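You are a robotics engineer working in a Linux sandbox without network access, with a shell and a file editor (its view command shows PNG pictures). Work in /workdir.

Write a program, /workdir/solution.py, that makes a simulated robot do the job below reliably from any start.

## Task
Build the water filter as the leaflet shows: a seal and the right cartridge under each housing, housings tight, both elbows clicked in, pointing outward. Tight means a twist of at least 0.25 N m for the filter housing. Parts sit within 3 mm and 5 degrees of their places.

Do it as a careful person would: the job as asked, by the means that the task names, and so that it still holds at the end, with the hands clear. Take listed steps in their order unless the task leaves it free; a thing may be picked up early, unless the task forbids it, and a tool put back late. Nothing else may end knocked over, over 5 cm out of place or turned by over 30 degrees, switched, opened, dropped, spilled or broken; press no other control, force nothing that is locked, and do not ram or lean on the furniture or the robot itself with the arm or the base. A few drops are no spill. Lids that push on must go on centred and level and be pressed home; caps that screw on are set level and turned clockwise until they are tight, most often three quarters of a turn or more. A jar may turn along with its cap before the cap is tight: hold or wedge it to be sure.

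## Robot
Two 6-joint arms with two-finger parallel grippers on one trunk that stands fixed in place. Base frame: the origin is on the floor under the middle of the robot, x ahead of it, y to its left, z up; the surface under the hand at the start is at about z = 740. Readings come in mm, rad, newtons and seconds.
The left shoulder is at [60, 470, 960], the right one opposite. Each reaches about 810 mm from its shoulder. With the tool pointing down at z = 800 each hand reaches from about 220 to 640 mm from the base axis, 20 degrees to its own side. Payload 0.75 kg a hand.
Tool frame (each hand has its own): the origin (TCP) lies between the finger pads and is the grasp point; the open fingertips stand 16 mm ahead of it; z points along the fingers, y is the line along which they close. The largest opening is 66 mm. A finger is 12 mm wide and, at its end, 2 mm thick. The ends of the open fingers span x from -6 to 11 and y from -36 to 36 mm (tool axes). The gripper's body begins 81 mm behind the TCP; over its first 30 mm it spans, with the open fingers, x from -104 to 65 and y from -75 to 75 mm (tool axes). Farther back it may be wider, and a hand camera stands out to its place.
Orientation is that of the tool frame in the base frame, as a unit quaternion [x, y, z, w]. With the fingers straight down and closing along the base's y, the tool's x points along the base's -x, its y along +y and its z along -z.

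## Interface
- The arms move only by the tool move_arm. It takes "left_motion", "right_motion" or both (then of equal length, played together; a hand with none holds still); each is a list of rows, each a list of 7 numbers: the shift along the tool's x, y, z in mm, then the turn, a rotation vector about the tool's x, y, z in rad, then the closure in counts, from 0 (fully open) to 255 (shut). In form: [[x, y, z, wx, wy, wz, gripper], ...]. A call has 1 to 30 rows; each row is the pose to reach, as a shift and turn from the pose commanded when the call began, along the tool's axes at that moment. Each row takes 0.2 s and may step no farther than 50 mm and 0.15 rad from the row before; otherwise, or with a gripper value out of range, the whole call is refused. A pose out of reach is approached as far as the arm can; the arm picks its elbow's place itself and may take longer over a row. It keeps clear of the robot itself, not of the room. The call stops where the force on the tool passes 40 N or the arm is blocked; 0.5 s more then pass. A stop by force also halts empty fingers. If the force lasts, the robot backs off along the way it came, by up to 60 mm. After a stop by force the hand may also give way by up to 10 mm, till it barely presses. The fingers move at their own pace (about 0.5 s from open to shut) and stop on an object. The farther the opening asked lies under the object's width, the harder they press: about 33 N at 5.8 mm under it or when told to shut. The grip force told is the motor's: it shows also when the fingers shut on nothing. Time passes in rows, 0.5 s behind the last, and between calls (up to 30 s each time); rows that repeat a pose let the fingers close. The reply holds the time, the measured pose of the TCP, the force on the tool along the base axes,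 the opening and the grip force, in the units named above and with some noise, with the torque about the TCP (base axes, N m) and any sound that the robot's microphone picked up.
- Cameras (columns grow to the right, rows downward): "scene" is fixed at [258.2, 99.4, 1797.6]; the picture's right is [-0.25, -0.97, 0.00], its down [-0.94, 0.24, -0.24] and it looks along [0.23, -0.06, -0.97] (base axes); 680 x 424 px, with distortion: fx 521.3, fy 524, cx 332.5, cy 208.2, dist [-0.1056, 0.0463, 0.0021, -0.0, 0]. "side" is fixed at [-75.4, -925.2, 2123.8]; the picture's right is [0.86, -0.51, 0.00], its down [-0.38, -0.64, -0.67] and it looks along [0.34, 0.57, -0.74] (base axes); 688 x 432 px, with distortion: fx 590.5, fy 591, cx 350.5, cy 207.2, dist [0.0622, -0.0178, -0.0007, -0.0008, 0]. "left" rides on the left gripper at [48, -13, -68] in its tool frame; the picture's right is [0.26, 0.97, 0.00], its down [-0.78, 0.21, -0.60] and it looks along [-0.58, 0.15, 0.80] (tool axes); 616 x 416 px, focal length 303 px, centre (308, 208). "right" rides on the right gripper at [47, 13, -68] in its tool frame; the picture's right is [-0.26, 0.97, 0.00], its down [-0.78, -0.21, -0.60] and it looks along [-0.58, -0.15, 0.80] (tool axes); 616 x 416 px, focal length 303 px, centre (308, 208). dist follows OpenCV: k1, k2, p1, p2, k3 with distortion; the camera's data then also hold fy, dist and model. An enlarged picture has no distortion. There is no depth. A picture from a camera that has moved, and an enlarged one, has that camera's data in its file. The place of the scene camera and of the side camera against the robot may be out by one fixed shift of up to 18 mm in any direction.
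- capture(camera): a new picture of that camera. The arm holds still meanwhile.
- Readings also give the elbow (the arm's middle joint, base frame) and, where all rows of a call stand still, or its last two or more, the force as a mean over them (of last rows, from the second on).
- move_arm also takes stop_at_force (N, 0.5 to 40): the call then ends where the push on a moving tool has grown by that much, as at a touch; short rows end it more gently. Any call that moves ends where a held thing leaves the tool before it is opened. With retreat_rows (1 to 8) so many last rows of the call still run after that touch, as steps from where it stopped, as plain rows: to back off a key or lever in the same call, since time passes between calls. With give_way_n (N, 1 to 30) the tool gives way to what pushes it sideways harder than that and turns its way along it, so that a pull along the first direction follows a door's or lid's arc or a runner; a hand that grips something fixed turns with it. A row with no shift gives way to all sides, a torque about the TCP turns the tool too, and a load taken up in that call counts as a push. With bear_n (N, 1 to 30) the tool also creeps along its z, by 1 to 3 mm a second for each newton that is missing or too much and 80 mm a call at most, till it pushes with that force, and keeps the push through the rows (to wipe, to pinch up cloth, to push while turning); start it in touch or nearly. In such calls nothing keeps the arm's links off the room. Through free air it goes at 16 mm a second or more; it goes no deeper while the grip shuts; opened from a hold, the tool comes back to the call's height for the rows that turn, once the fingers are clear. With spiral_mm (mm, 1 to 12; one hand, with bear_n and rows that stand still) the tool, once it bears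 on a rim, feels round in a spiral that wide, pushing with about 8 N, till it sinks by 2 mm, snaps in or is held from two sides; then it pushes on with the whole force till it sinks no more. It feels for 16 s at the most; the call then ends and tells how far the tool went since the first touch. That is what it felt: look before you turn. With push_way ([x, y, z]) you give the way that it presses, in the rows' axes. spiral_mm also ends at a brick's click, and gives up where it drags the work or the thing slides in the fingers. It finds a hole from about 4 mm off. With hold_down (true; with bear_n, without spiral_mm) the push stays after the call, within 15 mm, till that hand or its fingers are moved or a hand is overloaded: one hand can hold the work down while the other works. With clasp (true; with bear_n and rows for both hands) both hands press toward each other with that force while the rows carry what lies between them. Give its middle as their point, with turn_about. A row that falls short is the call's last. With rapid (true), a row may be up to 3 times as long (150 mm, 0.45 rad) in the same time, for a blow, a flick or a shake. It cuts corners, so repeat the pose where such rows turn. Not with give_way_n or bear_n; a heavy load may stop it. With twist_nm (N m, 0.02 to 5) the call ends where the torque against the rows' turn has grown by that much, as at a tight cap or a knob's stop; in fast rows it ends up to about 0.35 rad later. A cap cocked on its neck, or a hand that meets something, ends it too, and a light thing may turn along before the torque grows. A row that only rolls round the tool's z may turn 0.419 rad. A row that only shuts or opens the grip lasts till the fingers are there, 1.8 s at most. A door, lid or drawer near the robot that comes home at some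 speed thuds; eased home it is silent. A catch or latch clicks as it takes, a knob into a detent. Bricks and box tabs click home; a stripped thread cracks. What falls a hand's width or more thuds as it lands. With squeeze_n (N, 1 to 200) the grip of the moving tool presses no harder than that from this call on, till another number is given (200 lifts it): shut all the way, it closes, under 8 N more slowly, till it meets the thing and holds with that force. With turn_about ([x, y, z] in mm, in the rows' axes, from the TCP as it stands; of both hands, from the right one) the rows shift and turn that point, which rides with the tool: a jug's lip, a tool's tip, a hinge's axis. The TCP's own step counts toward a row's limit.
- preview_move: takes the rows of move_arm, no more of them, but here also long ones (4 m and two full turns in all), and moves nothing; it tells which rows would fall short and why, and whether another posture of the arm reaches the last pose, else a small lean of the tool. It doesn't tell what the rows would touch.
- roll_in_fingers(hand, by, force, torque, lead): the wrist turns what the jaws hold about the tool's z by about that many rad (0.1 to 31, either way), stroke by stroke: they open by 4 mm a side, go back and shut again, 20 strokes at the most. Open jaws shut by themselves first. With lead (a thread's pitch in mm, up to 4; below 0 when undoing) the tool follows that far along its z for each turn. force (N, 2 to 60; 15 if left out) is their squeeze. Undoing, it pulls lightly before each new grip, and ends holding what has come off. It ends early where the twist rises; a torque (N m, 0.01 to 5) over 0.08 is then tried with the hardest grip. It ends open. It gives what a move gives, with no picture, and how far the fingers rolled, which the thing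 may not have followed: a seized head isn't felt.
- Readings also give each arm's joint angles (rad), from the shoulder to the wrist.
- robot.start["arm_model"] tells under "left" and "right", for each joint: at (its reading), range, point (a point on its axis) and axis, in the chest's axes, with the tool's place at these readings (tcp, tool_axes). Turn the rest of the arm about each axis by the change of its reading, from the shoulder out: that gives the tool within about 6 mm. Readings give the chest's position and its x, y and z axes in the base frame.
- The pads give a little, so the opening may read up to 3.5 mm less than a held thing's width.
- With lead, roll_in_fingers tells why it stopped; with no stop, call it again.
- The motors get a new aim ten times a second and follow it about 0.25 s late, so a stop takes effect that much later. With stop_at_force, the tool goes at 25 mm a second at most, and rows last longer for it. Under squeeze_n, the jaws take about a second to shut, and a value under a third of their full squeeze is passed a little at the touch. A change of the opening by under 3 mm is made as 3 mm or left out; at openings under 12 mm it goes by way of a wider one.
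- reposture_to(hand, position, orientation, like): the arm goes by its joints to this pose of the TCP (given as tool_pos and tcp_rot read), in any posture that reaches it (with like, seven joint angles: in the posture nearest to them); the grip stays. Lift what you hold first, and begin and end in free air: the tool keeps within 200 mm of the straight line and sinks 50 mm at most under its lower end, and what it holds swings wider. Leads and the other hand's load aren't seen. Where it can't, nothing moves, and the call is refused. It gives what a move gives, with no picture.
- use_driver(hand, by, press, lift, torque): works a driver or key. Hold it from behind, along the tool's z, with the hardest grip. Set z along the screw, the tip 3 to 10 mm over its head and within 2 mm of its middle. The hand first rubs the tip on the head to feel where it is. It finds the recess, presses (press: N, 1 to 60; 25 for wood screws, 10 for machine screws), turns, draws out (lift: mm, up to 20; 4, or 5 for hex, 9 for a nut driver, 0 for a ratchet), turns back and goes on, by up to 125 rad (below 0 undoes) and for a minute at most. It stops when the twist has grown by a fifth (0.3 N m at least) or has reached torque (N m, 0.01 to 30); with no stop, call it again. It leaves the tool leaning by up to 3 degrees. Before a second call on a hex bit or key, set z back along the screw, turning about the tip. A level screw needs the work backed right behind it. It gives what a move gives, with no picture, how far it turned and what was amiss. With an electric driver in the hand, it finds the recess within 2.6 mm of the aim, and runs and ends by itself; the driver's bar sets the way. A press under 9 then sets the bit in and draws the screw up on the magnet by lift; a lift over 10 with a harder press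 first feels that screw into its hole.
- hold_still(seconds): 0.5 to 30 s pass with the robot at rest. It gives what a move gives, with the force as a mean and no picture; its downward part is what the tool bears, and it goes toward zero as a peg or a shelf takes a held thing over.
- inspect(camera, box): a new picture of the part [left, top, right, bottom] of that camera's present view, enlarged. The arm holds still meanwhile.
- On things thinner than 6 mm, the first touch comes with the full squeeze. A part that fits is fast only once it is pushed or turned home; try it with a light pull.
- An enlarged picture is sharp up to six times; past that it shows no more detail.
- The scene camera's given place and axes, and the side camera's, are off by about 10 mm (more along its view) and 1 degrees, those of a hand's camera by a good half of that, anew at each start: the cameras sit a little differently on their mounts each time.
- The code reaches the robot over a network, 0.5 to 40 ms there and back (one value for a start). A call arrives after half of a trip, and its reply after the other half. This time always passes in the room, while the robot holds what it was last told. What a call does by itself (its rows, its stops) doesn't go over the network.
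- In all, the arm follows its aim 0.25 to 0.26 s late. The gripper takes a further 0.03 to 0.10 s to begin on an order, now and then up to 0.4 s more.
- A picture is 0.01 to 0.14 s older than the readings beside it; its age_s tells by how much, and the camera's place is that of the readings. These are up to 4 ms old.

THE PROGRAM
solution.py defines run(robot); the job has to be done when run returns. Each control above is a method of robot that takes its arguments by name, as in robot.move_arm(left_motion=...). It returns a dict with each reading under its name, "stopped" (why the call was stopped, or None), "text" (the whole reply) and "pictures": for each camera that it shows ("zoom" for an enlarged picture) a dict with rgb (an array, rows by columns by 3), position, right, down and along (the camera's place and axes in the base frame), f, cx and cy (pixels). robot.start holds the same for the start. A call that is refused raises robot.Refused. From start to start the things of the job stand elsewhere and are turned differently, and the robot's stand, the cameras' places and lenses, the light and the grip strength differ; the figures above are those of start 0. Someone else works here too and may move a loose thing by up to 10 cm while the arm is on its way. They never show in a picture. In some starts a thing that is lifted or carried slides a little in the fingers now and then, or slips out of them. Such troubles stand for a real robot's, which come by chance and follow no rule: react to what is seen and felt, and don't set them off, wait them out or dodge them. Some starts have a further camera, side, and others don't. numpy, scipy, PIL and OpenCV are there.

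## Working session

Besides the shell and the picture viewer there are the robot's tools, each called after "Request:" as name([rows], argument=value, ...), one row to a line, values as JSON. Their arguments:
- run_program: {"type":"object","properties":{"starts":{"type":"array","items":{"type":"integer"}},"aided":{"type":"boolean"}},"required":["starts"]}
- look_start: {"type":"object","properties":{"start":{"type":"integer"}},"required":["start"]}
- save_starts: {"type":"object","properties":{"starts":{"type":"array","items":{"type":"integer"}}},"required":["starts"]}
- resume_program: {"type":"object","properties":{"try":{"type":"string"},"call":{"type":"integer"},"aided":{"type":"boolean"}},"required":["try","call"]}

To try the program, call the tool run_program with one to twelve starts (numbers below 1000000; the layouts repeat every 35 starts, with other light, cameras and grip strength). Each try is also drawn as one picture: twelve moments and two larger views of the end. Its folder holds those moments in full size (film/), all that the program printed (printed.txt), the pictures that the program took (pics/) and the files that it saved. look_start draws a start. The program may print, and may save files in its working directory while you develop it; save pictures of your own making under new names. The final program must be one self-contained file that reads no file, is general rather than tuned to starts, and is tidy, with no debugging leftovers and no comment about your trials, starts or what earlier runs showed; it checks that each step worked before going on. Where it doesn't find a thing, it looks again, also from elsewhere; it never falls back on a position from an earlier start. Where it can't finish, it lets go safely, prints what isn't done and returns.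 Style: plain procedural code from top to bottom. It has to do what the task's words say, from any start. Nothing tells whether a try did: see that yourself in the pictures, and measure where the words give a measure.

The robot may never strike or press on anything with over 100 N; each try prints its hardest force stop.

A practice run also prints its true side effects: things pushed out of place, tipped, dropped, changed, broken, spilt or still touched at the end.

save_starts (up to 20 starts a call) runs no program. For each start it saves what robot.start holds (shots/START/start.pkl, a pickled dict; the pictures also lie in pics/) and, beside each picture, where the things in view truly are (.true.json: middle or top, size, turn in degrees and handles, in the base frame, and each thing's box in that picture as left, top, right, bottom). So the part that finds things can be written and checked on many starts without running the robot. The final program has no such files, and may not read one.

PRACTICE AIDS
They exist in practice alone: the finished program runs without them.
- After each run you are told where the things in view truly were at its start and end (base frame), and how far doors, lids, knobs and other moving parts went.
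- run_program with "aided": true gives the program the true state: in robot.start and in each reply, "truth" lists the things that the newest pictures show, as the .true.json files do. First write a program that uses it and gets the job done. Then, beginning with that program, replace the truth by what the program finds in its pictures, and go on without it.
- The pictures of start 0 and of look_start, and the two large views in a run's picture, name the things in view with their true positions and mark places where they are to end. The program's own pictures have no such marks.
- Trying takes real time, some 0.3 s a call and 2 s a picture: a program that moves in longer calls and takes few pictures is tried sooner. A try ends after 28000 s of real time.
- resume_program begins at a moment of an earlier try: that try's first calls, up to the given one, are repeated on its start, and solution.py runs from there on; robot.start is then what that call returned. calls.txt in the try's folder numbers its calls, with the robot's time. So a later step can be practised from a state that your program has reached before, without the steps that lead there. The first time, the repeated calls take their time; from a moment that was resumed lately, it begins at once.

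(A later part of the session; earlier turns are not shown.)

```bash
cd /workdir && cat src/10_geom.py src/20_arm.py
```

```text
"""Builds the water filter: seals, cartridges, housings and elbows, in the leaflet's order.

Lengths are in mm, angles in rad, poses are 4 x 4 matrices in the base frame. The fixed
manifold serves as the target against which the arms and the cameras are calibrated.
"""
from itertools import product
from types import SimpleNamespace as Record

import cv2
import numpy as np
from scipy.spatial.transform import Rotation

# ---------------------------------------------------------------- geometry

UP = np.array([0.0, 0.0, 1.0])


def norm(v):
    return np.linalg.norm(v, axis=-1)


def unit(v):
    v = np.asarray(v, float)
    return v / (norm(v)[..., None] + 1e-12)


def wrap(angle, period=2 * np.pi):
    return (angle + period / 2) % period - period / 2


def rot(vector):
    return cv2.Rodrigues(np.array(vector, float))[0]


def rotvec(R):
    return Rotation.from_matrix(R).as_rotvec()


def spin(axis, angle):
    """Turn(s) about the x (0), y (1) or z (2) axis."""
    angle = np.asarray(angle, float)
    R = np.zeros(angle.shape + (3, 3))
    i, j = (axis + 1) % 3, (axis + 2) % 3
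    R[..., axis, axis] = 1
    R[..., i, i] = R[..., j, j] = np.cos(angle)
    R[..., j, i] = np.sin(angle)
    R[..., i, j] = -np.sin(angle)
    return R


def pose(place=(0, 0, 0), R=np.eye(3)):
    place = np.asarray(place, float)
    T = np.zeros(np.broadcast_shapes(place.shape[:-1], R.shape[:-2]) + (4, 4))
    T[..., :3, :3], T[..., :3, 3], T[..., 3, 3] = R, place, 1
    return T


def inv(T):
    return np.linalg.inv(T)


def twist(x):
    return pose(x[:3], rot(x[3:]))


def untwist(T):
    return np.r_[T[:3, 3], rotvec(T[:3, :3])]


def apply(T, points):
    points = np.asarray(points, float)
    if T.ndim == 2:
        return points @ T[:3, :3].T + T[:3, 3]
    return points @ np.swapaxes(T[..., :3, :3], -1, -2) + T[..., None, :3, 3]


def shifted(T, step):
    T = T.copy()
    T[..., :3, 3] += step
    return T


def difference(A, B):
    """Shift and turn from pose B to pose A, in base axes."""
    return np.r_[A[:3, 3] - B[:3, 3], rotvec(A[:3, :3] @ B[:3, :3].T)]


def moved(T, change):
    return pose(T[:3, 3] + change[:3], rot(change[3:]) @ T[:3, :3])


def turned(T, R, centre):
    """T turned by R about a point."""
    return pose(centre - R @ centre, R) @ T


def align(a, b):
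    """The smallest turn that takes direction a to direction b."""
    axis = np.cross(unit(a), unit(b))
    return rot(unit(axis) * np.arctan2(norm(axis), unit(a) @ unit(b)))


def unspun(T, like):
    """T, turned about its own z axis so as to come nearest to another pose."""
    return pose(T[:3, 3], align(like[:3, 2], T[:3, 2]) @ like[:3, :3])


def heading(v):
    return np.arctan2(v[..., 1], v[..., 0])


def lean(T):
    """Angle of a pose's z axis from the vertical."""
    return np.arccos(np.clip(T[..., 2, 2], -1, 1))


def circle(radius, z, n=32):
    a = np.arange(n) * 2 * np.pi / n
    return np.stack([radius * np.cos(a), radius * np.sin(a), np.full(n, float(z))], 1)


def lathe(*profile, n=32):
    """Corner points of a convex body of revolution; the profile lists (radius, z)."""
    return np.concatenate([circle(r, z, n) for r, z in profile])


def cuboid(low, high):
    return np.array([[x, y, z] for x in (low[0], high[0]) for y in (low[1], high[1])
                     for z in (low[2], high[2])], float)


# ---------------------------------------------------------------- arm model

SIDE = {"left": -1.0, "right": 1.0}
UPPER, FORE, HAND, CRANK = 305.853, 300.0, 199.744, 0.19595
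JOINT_LOW = np.array([-2.9, -1.7, 0.45, -2.9, 0.33, -2.9])
JOINT_HIGH = np.array([2.9, 1.15, 2.9, 2.9, 2.08, 2.9])
GIVE = np.array([5.0, 2.6, 2.6, 17.0, 11.0, 30.0]) * 1e-3    # rad per N m of the arm's own weight
YIELD = np.array([5.0, 7.0, 5.0, 17.0, 11.0, 30.0]) * 1e-3   # the same for a load on the tool
FRICTION = np.array([4.0, 13.0, 6.5, 2.0, 1.2, 5.0]) * 1e-3  # rad that a joint trails by
OPEN = 66.0
DOWN = np.diag([-1.0, 1.0, -1.0])


def shoulder(hand):
    return np.array([60.0, -470.0 * SIDE[hand], 960.0])


def chain(hand, q):
    """Tool pose, elbow, wrist centre and joint axes at the joint angles q."""
    s = SIDE[hand]
    waist = spin(2, s * q[..., 0])
    elbow = shoulder(hand) + UPPER * (waist @ spin(1, q[..., 1] + CRANK))[..., 2]
    forearm = waist @ spin(1, q[..., 1] + q[..., 2] - np.pi / 2)
    wrist = elbow + FORE * forearm[..., 0]
    rolled = forearm @ spin(0, s * q[..., 3])
    R = rolled @ spin(1, q[..., 4]) @ spin(0, s * q[..., 5]) @ spin(1, np.pi / 2)
    axes = np.stack([s * waist[..., 2], waist[..., 1], waist[..., 1], s * forearm[..., 0],
                     rolled[..., 1], s * R[..., 2]], -2)
    return pose(wrist + HAND * R[..., 2], R), elbow, wrist, axes


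def forward(hand, q):
    return chain(hand, q)[0]


def inverse(hand, T):
    """Joint angles for tool poses; a pose out of reach gives a straight arm."""
    s = SIDE[hand]
    wrist = T[..., :3, 3] - HAND * T[..., :3, 2] - shoulder(hand)
    bend = np.arccos(np.clip((norm(wrist) ** 2 - UPPER ** 2 - FORE ** 2) / (2 * UPPER * FORE), -1, 1))
    raised = np.arctan2(norm(wrist[..., :2]), wrist[..., 2])
    q2 = raised - np.arctan2(FORE * np.sin(bend), UPPER + FORE * np.cos(bend)) - CRANK
    q3 = bend + CRANK
    forearm = spin(2, heading(wrist)) @ spin(1, q2 + q3 - np.pi / 2)
    M = np.swapaxes(forearm, -1, -2) @ T[..., :3, :3] @ spin(1, -np.pi / 2)
    return np.stack([s * heading(wrist), q2, q3, s * np.arctan2(M[..., 1, 0], -M[..., 2, 0]),
                     np.arccos(np.clip(M[..., 0, 0], -1, 1)), s * np.arctan2(M[..., 0, 1], M[..., 0, 2])], -1)


def slack(q):
    """How far the joints are from their nearest limit."""
    return np.minimum(q - JOINT_LOW, JOINT_HIGH - q).min(-1)


def jacobian(hand, q):
    T, elbow, wrist, axes = chain(hand, q)
    pivots = np.array([shoulder(hand), shoulder(hand), elbow, wrist, wrist, wrist])
    return np.vstack([np.cross(axes, T[:3, 3] - pivots).T, axes.T])


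def weight_torque(hand, q):
    """Torque of the arm's own weight on each joint."""
    T, elbow, wrist, axes = chain(hand, q)
    base = shoulder(hand)
    masses = [(1, base + 0.7 * (elbow - base), 0.8), (2, elbow + 0.35 * (wrist - elbow), 0.35),
              (3, elbow + 0.85 * (wrist - elbow), 0.45), (4, wrist + 47 * T[:3, 2], 0.15),
              (5, apply(T, [-15, 0, -120]), 0.7)]
    pivots = [base, base, elbow, wrist, wrist, wrist]
    return np.array([axes[i] @ np.cross(sum(kg * (p - pivots[i]) for k, p, kg in masses if k >= i), -9.81e-3 * UP)
                     for i in range(6)])


def tool_axes(tilt, azimuth, roll=0.0):
    """Fingers down, tilted toward the azimuth; without roll the camera is on the lower side."""
    return spin(2, azimuth) @ spin(1, -np.asarray(tilt)) @ DOWN @ spin(2, roll)


# ---------------------------------------------------------------- arm control

def read_arm(arm, reply):
    """Takes over a reply's readings; joint angles and tool pose are merged into one estimate."""
    q = np.array(reply[arm.hand + "_joint angles"])[[0, 1, 3, 4, 5, 6]]
    T = pose(reply[arm.hand + "_tool_pos"], Rotation.from_quat(reply[arm.hand + "_tcp_rot"]).as_matrix())
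    weight = 1 / np.repeat([0.15, 0.0015], 3)
    A = np.vstack([jacobian(arm.hand, q) * weight[:, None], np.eye(6) / 0.0007])
    b = np.r_[difference(T, forward(arm.hand, q)) * weight, np.zeros(6)]
    arm.read = q + np.linalg.lstsq(A, b, rcond=None)[0]
    arm.width = reply[arm.hand + "_gripper_width"]
    arm.wrench = np.r_[reply[arm.hand + "_wrist_force"], reply[arm.hand + "_wrist_torque"]]


def make_arm(hand, start):
    arm = Record(hand=hand, offsets=np.zeros(6), way=np.zeros(6), trim=np.zeros(6), closure=0, held=None,
                 hold=None, grasp=None)
    read_arm(arm, start)
    guess_aim(arm)
    return arm


def guess_aim(arm):
    """Takes the arm to be commanded to the pose that holds it where it is."""
    arm.aim = forward(arm.hand, arm.read - GIVE * weight_torque(arm.hand, arm.read) + 0.7 * FRICTION * arm.way)
    arm.trim = np.zeros(6)


def joints(arm):
    return arm.read + arm.offsets


def tool(arm):
    return forward(arm.hand, joints(arm))


def send(job, arm, aims, **options):
    """Plays commanded poses as rows; tells whether the call was refused, was stopped or fell short."""
    rows = [[float(x) for x in untwist(inv(arm.aim) @ T)] + [arm.closure] for T in aims]
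    try:
        reply = job.robot.move_arm(**{arm.hand + "_motion": rows}, **options)
    except job.robot.Refused:
        return True
    for each in job.arms.values():
        read_arm(each, reply)
    arm.aim, job.report = aims[-1], reply["text"]
    halted = bool(reply["stopped"]) or "out of reach" in reply["text"]
    if halted:
        arm.way = np.zeros(6)
        guess_aim(arm)
    return halted


def follow(job, arm, path, pace=1.0, rest=1, trend=np.zeros(6), **options):
    """Leads the joints through the path's postures, allowing for sag and friction.

    A joint with a clear trend is taken to go that way. Tells whether the move was halted.
    """
    orders, before = [inverse(arm.hand, arm.aim)], joints(arm)
    for q in path:
        change = np.where(np.abs(trend) > 0.002, trend, q - before)
        arm.way = np.where(np.abs(change) > 0.0008, np.sign(change), arm.way)
        order = q - arm.offsets - GIVE * weight_torque(arm.hand, q) + FRICTION * arm.way + arm.trim
        order[2] = max(order[2], CRANK + 0.03)
        probes = forward(arm.hand, np.linspace(orders[-1], order, 9))
        steps = np.abs([difference(b, a) for a, b in zip(probes, probes[1:])])
        count = int(8 * max(norm(steps[:, :3]).max() / 44, norm(steps[:, 3:]).max() / 0.135) / pace) + 1
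        orders += list(np.linspace(orders[-1], order, max(count, 1 + (len(path) == 1)) + 1)[1:])
        before = q
    aims = list(forward(arm.hand, np.array(orders[1:])))
    for k in range(0, len(aims), 28):
        last = k + 28 >= len(aims)
        if send(job, arm, aims[k:k + 28] + aims[-1:] * (rest * last), **options):
            return True
    return False


def correct(arm, error):
    """Folds a share of the tool's error (shift and turn) into the arm's trim."""
    weight = np.repeat([1.0, 150.0], 3)
    J = jacobian(arm.hand, joints(arm)) * weight[:, None]
    step = np.linalg.solve(J.T @ J + 15.0 ** 2 * np.eye(6), J.T @ (error * weight * np.repeat([0.4, 0.25], 3)))
    arm.trim = np.clip(arm.trim + step, -0.04, 0.04)


def glide(job, arm, start, goal, step=8.0, stall=5.0, tolerance=None):
    """Goes the straight line from start to goal, step by step, and keeps the tool on it.

    It ends early where the tool stays behind by stall mm: it has met something. With a tolerance,
    it lingers at the goal till the tool is that near to the line. Returns how far it is short of the goal.
    """
    change = difference(goal, start)
    way, count = unit(change[:3]), int(np.ceil(norm(change[:3]) / step))
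    trend = (inverse(arm.hand, goal) - inverse(arm.hand, start)) * 8 / norm(change[:3])
    behind = 0.0
    for k in range(count + 6):
        t = min(k / count, 1)
        trend = trend * ((k <= count) | (np.arange(6) == 1))
        T = moved(start, t * change)
        stopped = follow(job, arm, [inverse(arm.hand, T)], 0.4, 0, trend)
        error = difference(T, tool(arm))
        ahead = way @ error[:3]
        behind = 0.5 * behind + ahead * (k > 1)
        if stopped or behind > stall or t == 1 and (tolerance is None or norm(error[:3] - ahead * way) < tolerance):
            break
        correct(arm, error)
    return way @ difference(goal, tool(arm))[:3]


def bear(job, arm, force):
    """Shifts the arm's aim so that the room pushes on the tool with this force; tells whether it was halted."""
    lack = np.r_[(force - arm.wrench[:3]) * 1e-3, -arm.wrench[3:]]
    order = inverse(arm.hand, arm.aim)
    orders = order - np.outer([0.25, 0.5, 0.75, 0.75, 0.75], YIELD * (jacobian(arm.hand, arm.read).T @ lack))
    return send(job, arm, forward(arm.hand, orders))


def closure_for(width):
    return int(np.clip(round(255 * (1 - width / OPEN)), 0, 255))


def set_opening(job, arm, width, **options):
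    """Moves the fingers to this opening while the arm stands still."""
    arm.closure = closure_for(width)
    send(job, arm, [arm.aim] * 3, **options)
```

```bash
cd /workdir && cat src/30_vision.py src/35_pictures.py
```

```text
# ---------------------------------------------------------------- cameras and outline fitting

def as_view(picture, T=None):
    """A picture with its lens data; T replaces the camera pose that came with it."""
    if T is None:
        U, _, V = np.linalg.svd(np.array([picture["right"], picture["down"], picture["along"]]).T)
        T = pose(picture["position"], U @ V)
    dist = picture.get("dist")
    return Record(T=T, f=np.array([picture["f"], picture.get("fy", picture["f"])], float),
                  centre=np.array([picture["cx"], picture["cy"]]) - 0.5,
                  dist=None if dist is None else np.array(dist, float),
                  rgb=np.asarray(picture["rgb"], np.float32), channels={}, hidden=None)


def pixel(view, points):
    """Pixels of points given in the camera's own frame."""
    x = points[..., :2] / np.maximum(points[..., 2:], 1.0)
    if view.dist is not None:
        k1, k2, p1, p2, k3 = view.dist
        a, b = x[..., 0], x[..., 1]
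        r = np.minimum(a * a + b * b, 1.5)
        gain = 1 + r * (k1 + r * (k2 + r * k3))
        x = np.stack([a * gain + 2 * p1 * a * b + p2 * (r + 2 * a * a),
                      b * gain + p1 * (r + 2 * b * b) + 2 * p2 * a * b], -1)
    return x * view.f + view.centre


def project(view, points):
    return pixel(view, apply(inv(view.T), points))


def at_height(view, pixels, z):
    """Where the rays through these pixels meet the level z."""
    x = (np.asarray(pixels, float) - view.centre) / view.f
    if view.dist is not None:
        x = cv2.undistortPoints(x.reshape(-1, 1, 2), np.eye(3), view.dist).reshape(x.shape)
    ray = np.concatenate([x, np.ones_like(x[..., :1])], -1) @ view.T[:3, :3].T
    return view.T[:3, 3] + ray * (z - view.T[2, 3]) / ray[..., 2:]


def in_picture(view, u, margin=3):
    size = np.array(view.rgb.shape[1::-1])
    return ((u > margin) & (u < size - 1 - margin)).all(-1)


def sample(image, u):
    """Image values at (fractional) pixels."""
    flat = u.reshape(-1, 2).astype(np.float32)
    grid = np.pad(flat, ((0, -len(flat) % 512 + 512), (0, 0))).reshape(-1, 512, 2)
    values = cv2.remap(image, grid, None, cv2.INTER_LINEAR, borderMode=cv2.BORDER_REPLICATE)
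    return values.reshape((-1,) + image.shape[2:])[:len(flat)].reshape(u.shape[:-1] + image.shape[2:])


def channel(view, colour):
    """An image that is high on things of this colour."""
    if colour not in view.channels:
        r, g, b = np.moveaxis(cv2.GaussianBlur(view.rgb, (0, 0), 0.7), 2, 0)
        grey = (r + g + b) / 3
        if colour == "blue":
            image = (b - r) / (0.5 * (b + r) + 90)
        elif colour == "red":
            image = (r - g) / (0.5 * (r + g) + 90)
        elif colour == "orange":
            image = (r - b) / (0.5 * (r + b) + 90)
        elif colour == "white":
            image = np.log(np.minimum(np.minimum(r, g), b) + 120) * 1.6
        else:
            image = -np.log(np.maximum(np.maximum(r, g), b) + 60) * 1.2
        view.channels[colour] = image.astype(np.float32)
    return view.channels[colour]


def hulls(view, M, pieces):
    """For each convex piece at pose M (camera frame): its outline's corners, own and in pixels."""
    result = []
    for piece in pieces:
        seen = apply(M, piece)
        if seen[:, 2].min() < 8:
            continue
        u = pixel(view, seen)
        order = cv2.convexHull(u.astype(np.float32), clockwise=False, returnPoints=False)[:, 0]
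        if len(order) > 2:
            result.append((piece[order], u[order], seen[order, 2]))
    return result


def covered(u, corners, margin=0.0):
    """Which pixels lie within a convex outline, grown by the margin."""
    edge = unit(np.roll(corners, -1, 0) - corners)
    normal = np.stack([edge[:, 1], -edge[:, 0]], 1)
    return (u @ normal.T - (corners * normal).sum(1)).max(1) < margin


def silhouette(view, M, pieces, count=160):
    """Points on the outer outline of convex pieces, with their outward normals in the picture."""
    shapes = hulls(view, M, pieces)
    points, normals = [np.zeros((0, 3))], [np.zeros((0, 2))]
    if shapes:
        extent = np.ptp(np.clip(np.concatenate([s[1] for s in shapes]), 0, 700), axis=0)
        spacing = max(2 * extent.sum() / count, 0.7)
    for k, (own, u, depth) in enumerate(shapes):
        step = np.roll(u, -1, 0) - u
        run = np.r_[0, np.cumsum(norm(step))]
        along = np.arange(spacing / 2, run[-1], spacing)
        i = np.searchsorted(run, along, "right") - 1
        j = (i + 1) % len(u)
        t = (along - run[i]) / (run[i + 1] - run[i])
        normal = unit(np.stack([step[i, 1], -step[i, 0]], 1))
        outside = u[i] + t[:, None] * step[i] + 0.6 * normal
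        keep = in_picture(view, outside)
        for other, shape in enumerate(shapes):
            if other != k:
                keep &= ~covered(outside, shape[1])
        t = t * depth[i] / (t * depth[i] + (1 - t) * depth[j])
        points.append((own[i] + t[:, None] * (own[j] - own[i]))[keep])
        normals.append(normal[keep])
    return np.concatenate(points), np.concatenate(normals)


def crease(view, M, marks):
    """The same for fixed edges; each mark is a point, its tangent and the way to the low side."""
    seen = apply(M, marks[:, 0])
    u = pixel(view, seen)
    tangent, low = (pixel(view, seen + 0.1 * marks[:, k] @ M[:3, :3].T) - u for k in (1, 2))
    normal = unit(np.stack([tangent[:, 1], -tangent[:, 0]], 1))
    normal *= np.sign((normal * low).sum(1))[:, None]
    keep = (seen[:, 2] > 8) & in_picture(view, u)
    return marks[keep, 0], normal[keep]


def round_marks(centre, radius, n, sign=1):
    out = circle(1, 0, n)
    return np.stack([centre + radius * out, np.cross(UP, out), sign * out], 1)


def straight_marks(a, b, low, n):
    a, b = np.array(a, float), np.array(b, float)
    t = (np.arange(n)[:, None] + 0.5) / n
    return np.stack([a + (b - a) * t, np.tile(unit(b - a), (n, 1)), np.tile(low, (n, 1))], 1)


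def torus_marks(M, radius, tube, n=64):
    """Inner and outer outline of a ring as the camera sees it."""
    middle = circle(radius, tube, n)
    tangent = np.cross(UP, circle(1, 0, n))
    across = unit(np.cross(tangent, middle - inv(M)[:3, 3]))
    return np.concatenate([np.stack([middle + s * tube * across, tangent, s * across], 1) for s in (1, -1)])


def edges(view, M, model, count):
    """Edge points of a model at pose M (camera frame), and their normals in the picture."""
    found = [silhouette(view, M, model.pieces, count)]
    if model.torus:
        found.append(crease(view, M, torus_marks(M, *model.torus)))
    if model.marks is not None:
        found.append(crease(view, M, model.marks))
    return [np.concatenate(column) for column in zip(*found)]


def outline(view, M, model):
    """The edge points that nothing known hides, with their normals and pixels."""
    points, normals = edges(view, M, model, 160)
    u = pixel(view, apply(M, points))
    if view.hidden is not None and len(u):
        keep = sample(view.hidden, u) > apply(M, points)[:, 2]
        points, normals, u = points[keep], normals[keep], u[keep]
    return points, normals, u


def edge_offsets(view, model, u, normals, spread):
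    """Distance along each normal to the likeliest edge, and how clear that edge is (0 to 1)."""
    reach = int(2.5 * spread + 3)
    s = np.arange(-reach, reach + 0.01, 0.5)
    profile = sample(channel(view, model.colour), u[:, None] + normals[:, None] * s[None, :, None])
    fall = profile[:, :-2] - profile[:, 2:]
    fall = np.abs(fall) if model.either_way else np.maximum(fall, 0)
    s = s[1:-1]
    best = (fall ** 2 / (1 + fall / (4 * model.contrast)) * np.exp(-s ** 2 / (2 * spread ** 2))).argmax(1)
    weight = fall ** 2 * (np.abs(s[None] - s[best][:, None]) <= 1.6)
    strength = fall[np.arange(len(best)), best]
    return (weight * s).sum(1) / (weight.sum(1) + 1e-12), strength ** 2 / (strength ** 2 + model.contrast ** 2)


def edge_terms(view, T, model, spread):
    """Edge offsets of a model at pose T, their change with the model's own twist, and weights."""
    M = inv(view.T) @ T
    points, normals, u = outline(view, M, model)
    if len(points) < 4:
        return np.zeros(0), np.zeros((0, 6)), np.zeros(0)
    offsets, clear = edge_offsets(view, model, u, normals, spread)
    seen = apply(M, points)
    grad = np.stack([((pixel(view, seen + 0.01 * axis) - u) * normals).sum(1) / 0.01 for axis in M[:3, :3].T], 1)
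    return offsets, np.hstack([grad, np.cross(points, grad)]), clear


def doubt(T, frame, shift, turn):
    """Covariance of pose T that may be off by so much along and about the axes of a frame."""
    R = frame[:3, :3]
    lever = np.cross(R.T, T[:3, 3] - frame[:3, 3]).T
    A = np.block([[R, lever], [np.zeros((3, 3)), R]]) * np.r_[np.broadcast_to(shift, 3), np.broadcast_to(turn, 3)]
    return A @ A.T


def fit_pose(views, model, T, covariance, spreads=(8, 6, 4, 3, 2, 1.5, 1.2), prior=None):
    """Fits a model's outline to the views from pose T; it is drawn toward the prior pose (or T).

    The result holds the pose, the share of the outline that lies on clear edges, their count,
    and the information that the edges gave.
    """
    prior = T if prior is None else prior
    stiffness = np.linalg.inv(covariance)
    for spread in spreads:
        terms = [edge_terms(view, T, model, spread) for view in views]
        offsets, J, clear = (np.concatenate(column) for column in zip(*terms))
        if len(offsets) < 12:
            return Record(T=prior, share=0.0, count=0, info=np.zeros((6, 6)))
        J = J @ np.kron(np.eye(2), T[:3, :3].T)
        x = np.zeros(6)
        for k in range(6):
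            scale = spread * (1.0 if k < 2 else 0.5)
            weight = clear / (1 + ((offsets - J @ x) / scale) ** 2) ** 2 / spread ** 2
            info = J.T @ (J * weight[:, None])
            x = np.linalg.solve(info + stiffness, J.T @ (weight * offsets) - stiffness @ difference(T, prior))
        T = moved(T, x)
    good = (np.abs(offsets - J @ x) < spreads[-1]) & (clear > 0.35)
    return Record(T=T, share=good.mean(), count=int(good.sum()), info=info)


def edge_field(view, model, blur):
    """Direction in which the model's channel falls, of length near 1 on clear edges."""
    key = (model.colour, model.contrast, blur)
    if key not in view.channels:
        image = cv2.GaussianBlur(channel(view, model.colour), (0, 0), blur)
        field = -np.dstack([cv2.Sobel(image, cv2.CV_32F, 1, 0), cv2.Sobel(image, cv2.CV_32F, 0, 1)]) / 8
        view.channels[key] = field / (norm(field)[..., None] + np.float32(0.25 * model.contrast / (blur + 0.5)))
    return view.channels[key]


def move_scores(view, model, T, moves, blur, count=70):
    """How well the outline at pose T, after each of the moves, lies on edges (0 to 1)."""
    points, normals = edges(view, inv(view.T) @ T, model, count)
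    if len(points) < 12:
        return np.zeros(len(moves))
    keep = np.linspace(0, len(points) - 1, min(count, len(points))).astype(int)
    seen = apply(inv(view.T) @ moves @ T, points[keep])
    u = pixel(view, seen)
    match = (sample(edge_field(view, model, blur), u) * normals[keep]).sum(-1)
    match = (np.abs(match) if model.either_way else np.maximum(match, 0)) ** 3 * in_picture(view, u)
    if view.hidden is None:
        return match.mean(1)
    shown = sample(view.hidden, u) > seen[..., 2]
    return (match * shown).sum(1) / np.where(shown, 1, 0.3).sum(1)


def grid(reach, pitch):
    """Points that fill a box of these half sizes."""
    lines = [np.arange(-(r // p), r // p + 1) * p for r, p in zip(reach, np.broadcast_to(pitch, len(reach)))]
    return np.stack(np.meshgrid(*lines), -1).reshape(-1, len(reach))


def best_start(view, model, poses, moves, blur):
    """Of these poses, each after every one of the moves, the one whose outline meets the most edges."""
    scores = np.array([move_scores(view, model, T, moves, blur) for T in poses])
    i, j = np.unravel_index(scores.argmax(), scores.shape)
    return moves[j] @ poses[i]


def make_model(colour, pieces=(), marks=None, torus=None, contrast=0.04, either_way=False):
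    return Record(colour=colour, pieces=list(pieces), marks=marks, torus=torus, contrast=contrast,
                  either_way=either_way)


# ---------------------------------------------------------------- taking pictures

TABLE = 740.0
WORK_AREA = cuboid([200, -700, TABLE], [860, 700, TABLE + 60])


def enlarge(job, camera, box, T=None):
    """An enlarged view of a box (left, top, right, bottom) of a camera's picture."""
    height, width = job.robot.start["pictures"][camera]["rgb"].shape[:2]
    box = np.clip(np.round(box), 0, [width, height, width, height]).astype(int)
    return as_view(job.robot.inspect(camera=camera, box=box.tolist())["pictures"]["zoom"], T)


def table_view(job):
    """The work area as the scene camera sees it, stitched from enlarged pictures."""
    whole = as_view(job.robot.start["pictures"]["scene"], job.scene)
    size = np.array(whole.rgb.shape[1::-1])
    corners = np.clip(project(whole, WORK_AREA), 0, size)
    low, span = corners.min(0), np.ptp(corners, axis=0)
    scale = norm(whole.T[:3, 3] - WORK_AREA.mean(0)) / whole.f[0] / 1.35
    counts = np.ceil(span * scale / size - 0.15).astype(int)
    tile = span / counts
    tiles = [enlarge(job, "scene", np.r_[low + tile * k - 8, low + tile * k + tile + 8], whole.T)
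             for k in np.ndindex(*counts)]
    f = whole.f[0] * scale
    first = np.min([-t.centre / t.f for t in tiles], 0) * f
    last = np.max([(t.rgb.shape[1::-1] - t.centre) / t.f for t in tiles], 0) * f
    rgb = np.empty(tuple((last - first).astype(int)[::-1]) + (3,), np.float32)
    rgb[:] = np.median(tiles[0].rgb, (0, 1))
    for t in tiles:
        warp = np.c_[np.diag(f / t.f), -t.centre * f / t.f - first]
        cv2.warpAffine(t.rgb, warp, rgb.shape[1::-1], rgb, cv2.INTER_LINEAR, cv2.BORDER_TRANSPARENT)
    return Record(T=whole.T, f=np.array([f, f]), centre=-first, dist=None, rgb=rgb, channels={}, hidden=None)
```

```bash
cd /workdir && cat src/40_things.py src/50_room.py
```

```text
# ---------------------------------------------------------------- shapes of the things

DECK = 40.0                      # height of the manifold's top over the table
PITCH, PORT = 85.0, 148.0        # bosses and ports along the manifold
BOSS, SPIGOT, COLLAR = 12.0, 30.0, 3.2    # heights over the manifold's top

MANIFOLD = make_model("white", marks=np.concatenate(
    [straight_marks([s * 40.1, -170, 0], [s * 40.1, 170, 0], [s, 0, 0], 70) for s in (-1, 1)]
    + [straight_marks([-40, s * 170, 0], [40, s * 170, 0], [0, s, 0], 24) for s in (-1, 1)]
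    + [round_marks([0, s * PORT, 1.4], 10.35, 20, -1) for s in (-1, 1)]
    + [round_marks([0, s * PITCH, BOSS + 0.2], 21.5, 30) for s in (-1, 0, 1)]
    + [round_marks([0, s * PITCH, SPIGOT], 4.95, 10) for s in (-1, 0, 1)]))


def block(low, high, T=np.eye(4), is_round=False):
    """A box that takes up room; a round one is a cylinder about its z axis."""
    low, high = np.array(low, float), np.array(high, float)
    return Record(T=T @ pose((low + high) / 2), half=(high - low) / 2, is_round=is_round)


def drum(radius, bottom, top, T=np.eye(4)):
    return block([-radius, -radius, bottom], [radius, radius, top], T, True)


def resting(R, middle, height, turns):
    """Poses with the middle over the origin and this far above the table, turned all ways."""
    lying = pose([0, 0, TABLE + height], R) @ pose(-np.array(middle, float))
    return [pose(R=spin(2, angle)) @ lying for angle in turns]


def fan(count, span=2 * np.pi):
    return np.arange(count) * span / count


def make_kind(name, model, blocks, middle, rests, level, pitch):
    """level: how far its colour channel stands out; pitch: step of the search for it."""
    return Record(name=name, model=model, blocks=blocks, middle=np.array(middle, float), rests=rests,
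                  level=level, pitch=pitch)


def cartridge_kind(name, colour, level):
    bore = round_marks([0, 0, 101.6], 8.3, 24, 1 if colour == "black" else -1)
    pieces = [lathe((r, low), (r, high)) for r, low, high in ((20.9, 0.4, 7), (20.5, 7, 95), (20.9, 95, 101.6))]
    model = make_model(colour, pieces, bore, either_way=colour == "white")
    rests = resting(np.eye(3), [0, 0, 51], 51, [0]) + resting(spin(1, np.pi / 2), [0, 0, 51], 21, fan(24))
    return make_kind(name, model, [drum(21, 0, 102)], [0, 0, 51], rests, level, 4)


def elbow_kind(colour):
    branch = pose([0, 0, 18.1], spin(1, np.pi / 2))
    model = make_model(colour, [lathe((3.25, -15.7), (4.7, -13.7), (4.7, 0), n=20),
                                lathe((9, 0), (9, 24.9), (6.3, 28), n=24),
                                apply(branch, lathe((7.85, 0), (7.85, 22), n=24))], contrast=0.06)
    blocks = [drum(4.7, -15.7, 0), drum(9, 0, 28), drum(7.85, 0, 25, branch)]
    rests = [T for s in (1, -1) for T in resting(spin(1, 0.045) @ spin(0, s * np.pi / 2), [4, 0, 12], 8.9, fan(24))]
    return make_kind(colour + " elbow", model, blocks, [4, 0, 12], rests, 0.25, 2.5)


HOUSING = make_kind(
    "housing",
    make_model("blue", [lathe((28.65, 0.3), (28.65, 14)), lathe((27.15, 14), (27.15, 106)),
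                        lathe((27.5, 106), (27.5, 117), (20.2, 121.8)), lathe((17.4, 121.8), (17.4, 141.8), n=6)],
               contrast=0.06),
    [drum(29, 0, 14), drum(27.6, 14, 121), drum(17.4, 121, 142)], [0, 0, 65],
    resting(np.eye(3), [0, 0, 65], 65, [0]) + resting(spin(1, 1.584), [0, 0, 65], 28.3, fan(36)), 0.25, 5)
SEAL = make_kind("seal", make_model("black", torus=(26.3, 2.0), contrast=0.08), [drum(28.3, 0, 4)], [0, 0, 2],
                 [pose([0, 0, TABLE])], 0.35, 2)
CARTRIDGES = [cartridge_kind("sediment cartridge", "white", 0.25), cartridge_kind("carbon cartridge", "black", 0.15),
              cartridge_kind("softener cartridge", "orange", 0.4)]
ELBOWS = [elbow_kind("red"), elbow_kind("blue")]
BOARD = make_kind(
    "board", make_model("orange", [cuboid([-110, -65, 0], [110, 65, 7])]),
    [block([-110, -65, 0], [110, 65, 8])] + [drum(12, 0, 21, pose([85, y, 0])) for y in (-27, 27)]
    + [block([x - 14, y - 31, 0], [x + 14, y + 31, 18]) for x, y in ((-77, -32), (13, -32), (-32, 31))],
    [0, 0, 0], resting(np.eye(3), [0, 0, 0], 0, fan(36, np.pi) - np.pi), 0.25, 6)
LEAFLET = make_kind(
    "leaflet", make_model("white", [np.array([[0, s * 210, 0] for s in (-1, 1)]
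                                             + [[149, s * 210, 265] for s in (-1, 1)], float)]),
    [block([0, -210, 0], [90, 210, 304], pose(R=spin(1, 0.512)))],
    [40, 0, 70], resting(np.eye(3), [40, 0, 70], 70, np.radians(np.arange(-20, 21, 2))), 0.15, 6)
BASE = make_kind(
    "manifold", MANIFOLD,
    [block([-40, -170, -DECK], [40, 170, 0]), block([-46, -190, -DECK], [46, 190, 4 - DECK])]
    + [drum(r, 0, h, pose([0, y, 0])) for y in (-PITCH, 0, PITCH) for r, h in ((23, BOSS), (6, SPIGOT))],
    [0, 0, 0], resting(np.eye(3), [0, 0, 0], DECK, np.radians(np.arange(-20, 21, 2))), 0.15, 4)
PARTS = [HOUSING] * 3 + CARTRIDGES + ELBOWS + [SEAL] * 3


def middle(thing):
    return apply(thing.T, thing.kind.middle)


# ---------------------------------------------------------------- finding things

def hide_behind(view, T, pieces):
    """Notes in the view that these convex pieces hide what lies behind them."""
    if view.hidden is None:
        view.hidden = np.full(view.rgb.shape[:2], 1e4, np.float32)
    for _, u, depth in hulls(view, inv(view.T) @ T, pieces):
        mask = np.zeros(view.hidden.shape, np.uint8)
        corners = np.clip(u, -5000, 5000).round().astype(np.int32)
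        cv2.fillConvexPoly(mask, corners, 1)
        cv2.polylines(mask, [corners], True, 1, 5)
        view.hidden[(mask > 0) & (view.hidden > depth.min())] = depth.min()


def rest_doubt(kind, T, across, leaning=False):
    """How a thing that rests somewhere may be off: mostly along its support, unless it leans on something."""
    height, tilt = (3, 0.15) if leaning else (0.4, 0.02) if kind in ELBOWS else (1.5, 0.006)
    return (doubt(T, pose(apply(T, kind.middle)), [across, across, height], [tilt, tilt, 0.18])
            + doubt(T, T, 0, [0, 0, 0.3 * (kind is HOUSING)]))


def laid_flat(kind, T):
    """The pose of rest on the bare table that is nearest to T."""
    matters = [1, 1, 1] if kind in ELBOWS else [0, 0, 1]
    rest = min(kind.rests, key=lambda R: norm((R[2, :3] - T[2, :3]) * matters))
    turn = (heading(T[:3, 2]) - heading(rest[:3, 2])) * (lean(rest) > 0.5)
    flat = pose(apply(T, kind.middle) * [1, 1, 0], spin(2, turn)) @ rest
    return flat if kind in ELBOWS else unspun(flat, T)


def ground(fixtures, points):
    """Height over the table of the flat top that lies under each point."""
    height = np.zeros(len(points))
    for fixture in fixtures:
        for part in fixture.kind.blocks:
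            T = fixture.T @ part.T
            if not part.is_round and lean(T) < 0.1:
                over = (np.abs(apply(inv(T), points))[:, :2] < part.half[:2] + 3).all(1)
                height = np.maximum(height, over * (T[2, 3] + part.half[2] - TABLE))
    return height


def likeness(view, kind, T):
    """How much the view looks like this kind of thing at pose T, by outline and by colour (0 to 1)."""
    score = move_scores(view, kind.model, T, np.eye(4)[None], 0.8, 200)[0]
    _, _, u = outline(view, inv(view.T) @ T, kind.model)
    if len(u) < 12:
        return 0.0
    if kind.model.pieces:
        image = channel(view, kind.model.colour)
        inside = np.concatenate([u + share * (u.mean(0) - u) for share in (0.15, 0.3, 0.5)])
        tint = np.percentile(sample(image, inside), 75) - np.median(image[::8, ::8])
        score *= np.clip(tint / kind.level, 0, 1)
    return score


def scan(view, kind, centre, reach, fixtures=(), count=8):
    """Fits of a kind of thing at rest within reach (x, y) of the centre, the best first."""
    pixels_per_mm = view.f[0] / norm(view.T[:3, 3] - np.r_[centre[:2], TABLE])
    image = channel(view, kind.model.colour)
    marked = (image - np.median(image[::8, ::8]) > kind.level).astype(np.uint8)
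    marked = cv2.dilate(marked, np.ones((int(50 * pixels_per_mm) + 1,) * 2, np.uint8))
    spots = grid((*reach, 0), kind.pitch) + np.r_[centre[:2], 0]
    u = project(view, spots + apply(kind.rests[0], kind.middle))
    spots = spots[in_picture(view, u) & (sample(marked, u) > 0)]
    spots[:, 2] = ground(fixtures, spots)
    cells, cell = np.unique(np.round(spots / 60) * 60, axis=0, return_inverse=True)
    blur = round(max(0.8, 0.4 * kind.pitch * pixels_per_mm), 1)
    found = []
    for k, place in enumerate(cells):
        moves = pose(spots[cell.ravel() == k] - place)
        for rest in kind.rests:
            scores = move_scores(view, kind.model, shifted(rest, place), moves, blur, 48)
            found.append((scores.max(), moves[scores.argmax()] @ shifted(rest, place)))
    fits, tried = [], []
    for _, T in sorted(found, key=lambda item: -item[0])[:300]:
        if len(tried) < count and all(norm(apply(T, kind.middle) - apply(S, kind.middle)) > 25
                                      or np.trace(T[:3, :3] @ S[:3, :3].T) < 2.5 for S in tried):
            tried.append(T)
            covariance = rest_doubt(kind, T, 6, kind in ELBOWS)
            fit = fit_pose([view], kind.model, T, covariance, blur * np.array([2, 1.5, 1, 1]) + 0.4)
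            fit.score = likeness(view, kind, fit.T)
            fits.append(fit)
    return sorted(fits, key=lambda fit: -fit.score)


# ---------------------------------------------------------------- room for the arms

PAD = 3.0  # the pads' middle along the tool's x


def finger_section(z, opening, side):
    """Corners of a finger's cross section at the tool's z."""
    back = 16 - z
    xs = (max(-1.85 - 0.346 * back, -32), min(8.03 + 0.205 * back + 0.7 * max(back - 55, 0), 38))
    ys = (0.09 * back, min(1.5 + 0.418 * back, 31))
    return np.array([[x, side * (opening / 2 + y), z] for x in xs for y in ys])


def finger_model(opening):
    """The edges of the two fingers that stand out in their own camera's picture."""
    marks = []
    for side in (-1, 1):
        tip, root = finger_section(16, opening, side), finger_section(-27, opening, side)
        marks += [straight_marks(tip[0], root[0], [0, -side, 0], 36)[1:],
                  straight_marks(tip[3], root[3], [1, 0, 0], 36)[1:],
                  straight_marks(tip[0], tip[2], [0, -side, 0], 14)[1:-1]]
    return make_model("black", marks=np.concatenate(marks), contrast=0.1)


def finger_points(opening):
    sections = [finger_section(z, opening, side) for side in (-1, 1) for z in (16, 8, -2, -14, -28, -44, -60, -76)]
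    return np.concatenate([np.vstack([s, (s[1] + s[3]) / 2]) for s in sections])


GRIPPER_BALLS = np.array(
    [[x, y, -100, 21] for x in (-14, 18) for y in (-58, -29, 0, 29, 58)]
    + [[-50, 0, -108, 22], [-80, 0, -108, 30], [-90, 0, -135, 30], [35, 0, -100, 18],
       [0, 0, -135, 38], [0, 0, -170, 38], [0, 0, -200, 38]], float)


PLATFORM = block([-300, -700, 500], [190, 700, 848])    # what the arms stand on, with the room that they leave it


def arm_balls(arm, q):
    """Centres and radii of balls that cover the gripper's body, its camera and the arm's links."""
    T, elbow, wrist, _ = chain(arm.hand, q)
    balls = np.vstack([GRIPPER_BALLS] + [np.r_[apply(M, [0, 0, -11]), 20] for M in (arm.mount, arm.nominal_mount)])
    links = [wrist + t * (elbow - wrist) for t in np.linspace(0.15, 1, 7)]
    links += [elbow + t * (shoulder(arm.hand) - elbow) for t in np.linspace(0.2, 0.8, 4)]
    centres = np.concatenate([apply(T, balls[:, :3]), np.stack(links, -2)], -2)
    return centres, np.r_[balls[:, 3], np.full(len(links), 45.0)]


def surface_points(kind):
    """Points spread over a thing's blocks, in its own frame."""
    points = []
    for part in kind.blocks:
        levels = np.linspace(-part.half[2], part.half[2], int(part.half[2] / 15) + 2)
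        rings = lathe(*[(part.half[0], z) for z in levels], n=8)
        points.append(apply(part.T, rings if part.is_round else cuboid(-part.half, part.half)))
    return np.concatenate(points)


def obstacles(job, but=()):
    """The blocks, in the base frame, of everything known that no hand holds."""
    held = [arm.held for arm in job.arms.values()]
    things = [t for t in job.fixtures + job.parts if t.T is not None and not any(t is left for left in [*but, *held])]
    return [PLATFORM] + [Record(T=thing.T @ part.T, half=part.half, is_round=part.is_round)
                         for thing in things for part in thing.kind.blocks]


def clearance(blocks, points, radii=0.0, table=True):
    """For each set of balls or points (..., n, 3), its least distance from the blocks and the table."""
    radii = np.broadcast_to(radii, points.shape[-2])
    sets = points.reshape((-1,) + points.shape[-2:]).astype(np.float32)
    least = np.minimum((sets[..., 2] - TABLE - radii).min(1) if table else np.full(len(sets), 60.0), 60)
    low, high = (sets - radii[:, None]).min(1), (sets + radii[:, None]).max(1)
    for part in blocks:
        extent = np.abs(part.T[:3, :3]) @ part.half + 40
        near = ((low < part.T[:3, 3] + extent) & (high > part.T[:3, 3] - extent)).all(1) & (least > -5)
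        if near.any():
            own = np.abs(apply(inv(part.T), sets[near]))
            if part.is_round:
                beyond = np.stack([np.hypot(own[..., 0], own[..., 1]) - part.half[0], own[..., 2] - part.half[2]], -1)
            else:
                beyond = own - part.half
            distance = norm(np.maximum(beyond, 0)) + np.minimum(beyond.max(-1), 0)
            least[near] = np.minimum(least[near], (distance - radii).min(1))
    return least.reshape(points.shape[:-2])


def other_arm(job, arm):
    return next(other for other in job.arms.values() if other is not arm)


def arm_spheres(arm, q):
    """Balls that cover the whole arm with its fingers and its load."""
    centres, radii = arm_balls(arm, q)
    extra = np.array([[0, s * (arm.width / 2 + y), z, r] for s in (-1, 1)
                      for y, z, r in ((2, 8, 10), (6, -12, 16), (12, -45, 28))], float)
    if arm.held:
        load = apply(arm.hold, surface_points(arm.held.kind))
        extra = np.vstack([extra, np.c_[load, np.zeros(len(load))]])
    return np.concatenate([centres, apply(forward(arm.hand, q), extra[:, :3])], -2), np.r_[radii, extra[:, 3]]


def apart(points, radii, arm, q):
    """For each set of balls, its least distance from an arm in a posture."""
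    centres, their_radii = arm_spheres(arm, q)
    return (norm(points[..., None, :] - centres) - np.reshape(radii, (-1, 1)) - their_radii).min((-1, -2))


def travel_room(job, arm, q):
    """Clearance of the arm and its load in these postures."""
    own = finger_points(arm.width)
    if arm.held:
        own = np.vstack([own, apply(arm.hold, surface_points(arm.held.kind))])
    centres, radii = arm_balls(arm, q)
    points = np.concatenate([apply(forward(arm.hand, q), own), centres], -2)
    other = other_arm(job, arm)
    return np.minimum(clearance(obstacles(job), points, np.r_[np.zeros(len(own)), radii]),
                      apart(*arm_spheres(arm, q), other, joints(other)) - 15)


def parked(hand):
    return inverse(hand, pose([270, -620 * SIDE[hand], 1100], tool_axes(0, -0.6 * SIDE[hand])))


def withdrawn(arm, q, up, back):
    """The posture with the tool so far higher, and so far back along its own axis."""
    T = shifted(forward(arm.hand, q) @ pose([0, 0, -back]), up * UP)
    while inverse(arm.hand, T)[2] < JOINT_LOW[2]:
        T = shifted(T, 10 * unit(shoulder(arm.hand) - T[:3, 3]))
    via = inverse(arm.hand, T)
    return via if slack(via) > 0 and np.abs(via - q)[3:].max() < 1 else q - [0, (up + back) / 500, 0, 0, 0, 0]


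def route(job, arm, goal):
    """Postures that lead to the goal posture with room all along, or None."""
    start = joints(arm)
    steps = ((60, 0), (20, 70), (120, 0), (100, 70), (200, 0), (280, 0))
    outs, ins = ([[]] + [[withdrawn(arm, q, *step)] for step in steps] for q in (start, goal))
    ways = [outs[a] + ins[b] + [goal] for a, b in sorted(np.ndindex(len(outs), len(ins)), key=sum)]
    ways += [out + [parked(arm.hand)] + into + [goal] for out, into in zip(outs, ins)]
    at_ends = travel_room(job, arm, np.array([start, goal]))
    best = (-np.inf, None)
    for way in ways:
        path = np.concatenate([np.linspace(a, b, int(np.abs(b - a) @ [25, 25, 20, 9, 9, 4]) + 2)
                               for a, b in zip([start] + way, way)])
        places = forward(arm.hand, path)[:, :3, 3]
        gone = np.r_[0, np.cumsum(norm(np.diff(places, axis=0)) + 60 * np.abs(np.diff(path, axis=0)).max(1))]
        wanted, needed = (np.minimum(np.minimum(at_ends[0] + rate * gone, at_ends[1] + rate * (gone[-1] - gone)), most)
                          for rate, most in ((0.15, 37), (0.05, 22)))
        room = travel_room(job, arm, path)
        spare = (room - wanted).min()
        if spare > -2:
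            return way
        if (room - needed).min() > -7:
            best = max(best, (spare, way), key=lambda item: item[0])
    return best[1]


def travel(job, arm, goal):
    """Takes the arm to a posture by a free way; tells whether it got there."""
    way = route(job, arm, goal)
    if way is None:
        return False
    arm.trim = np.zeros(6)
    if follow(job, arm, way, pace=0.7 if arm.held else 1.0, rest=2):
        return False
    if norm(difference(forward(arm.hand, goal), tool(arm))[:3]) > 8:
        guess_aim(arm)
    return True
```

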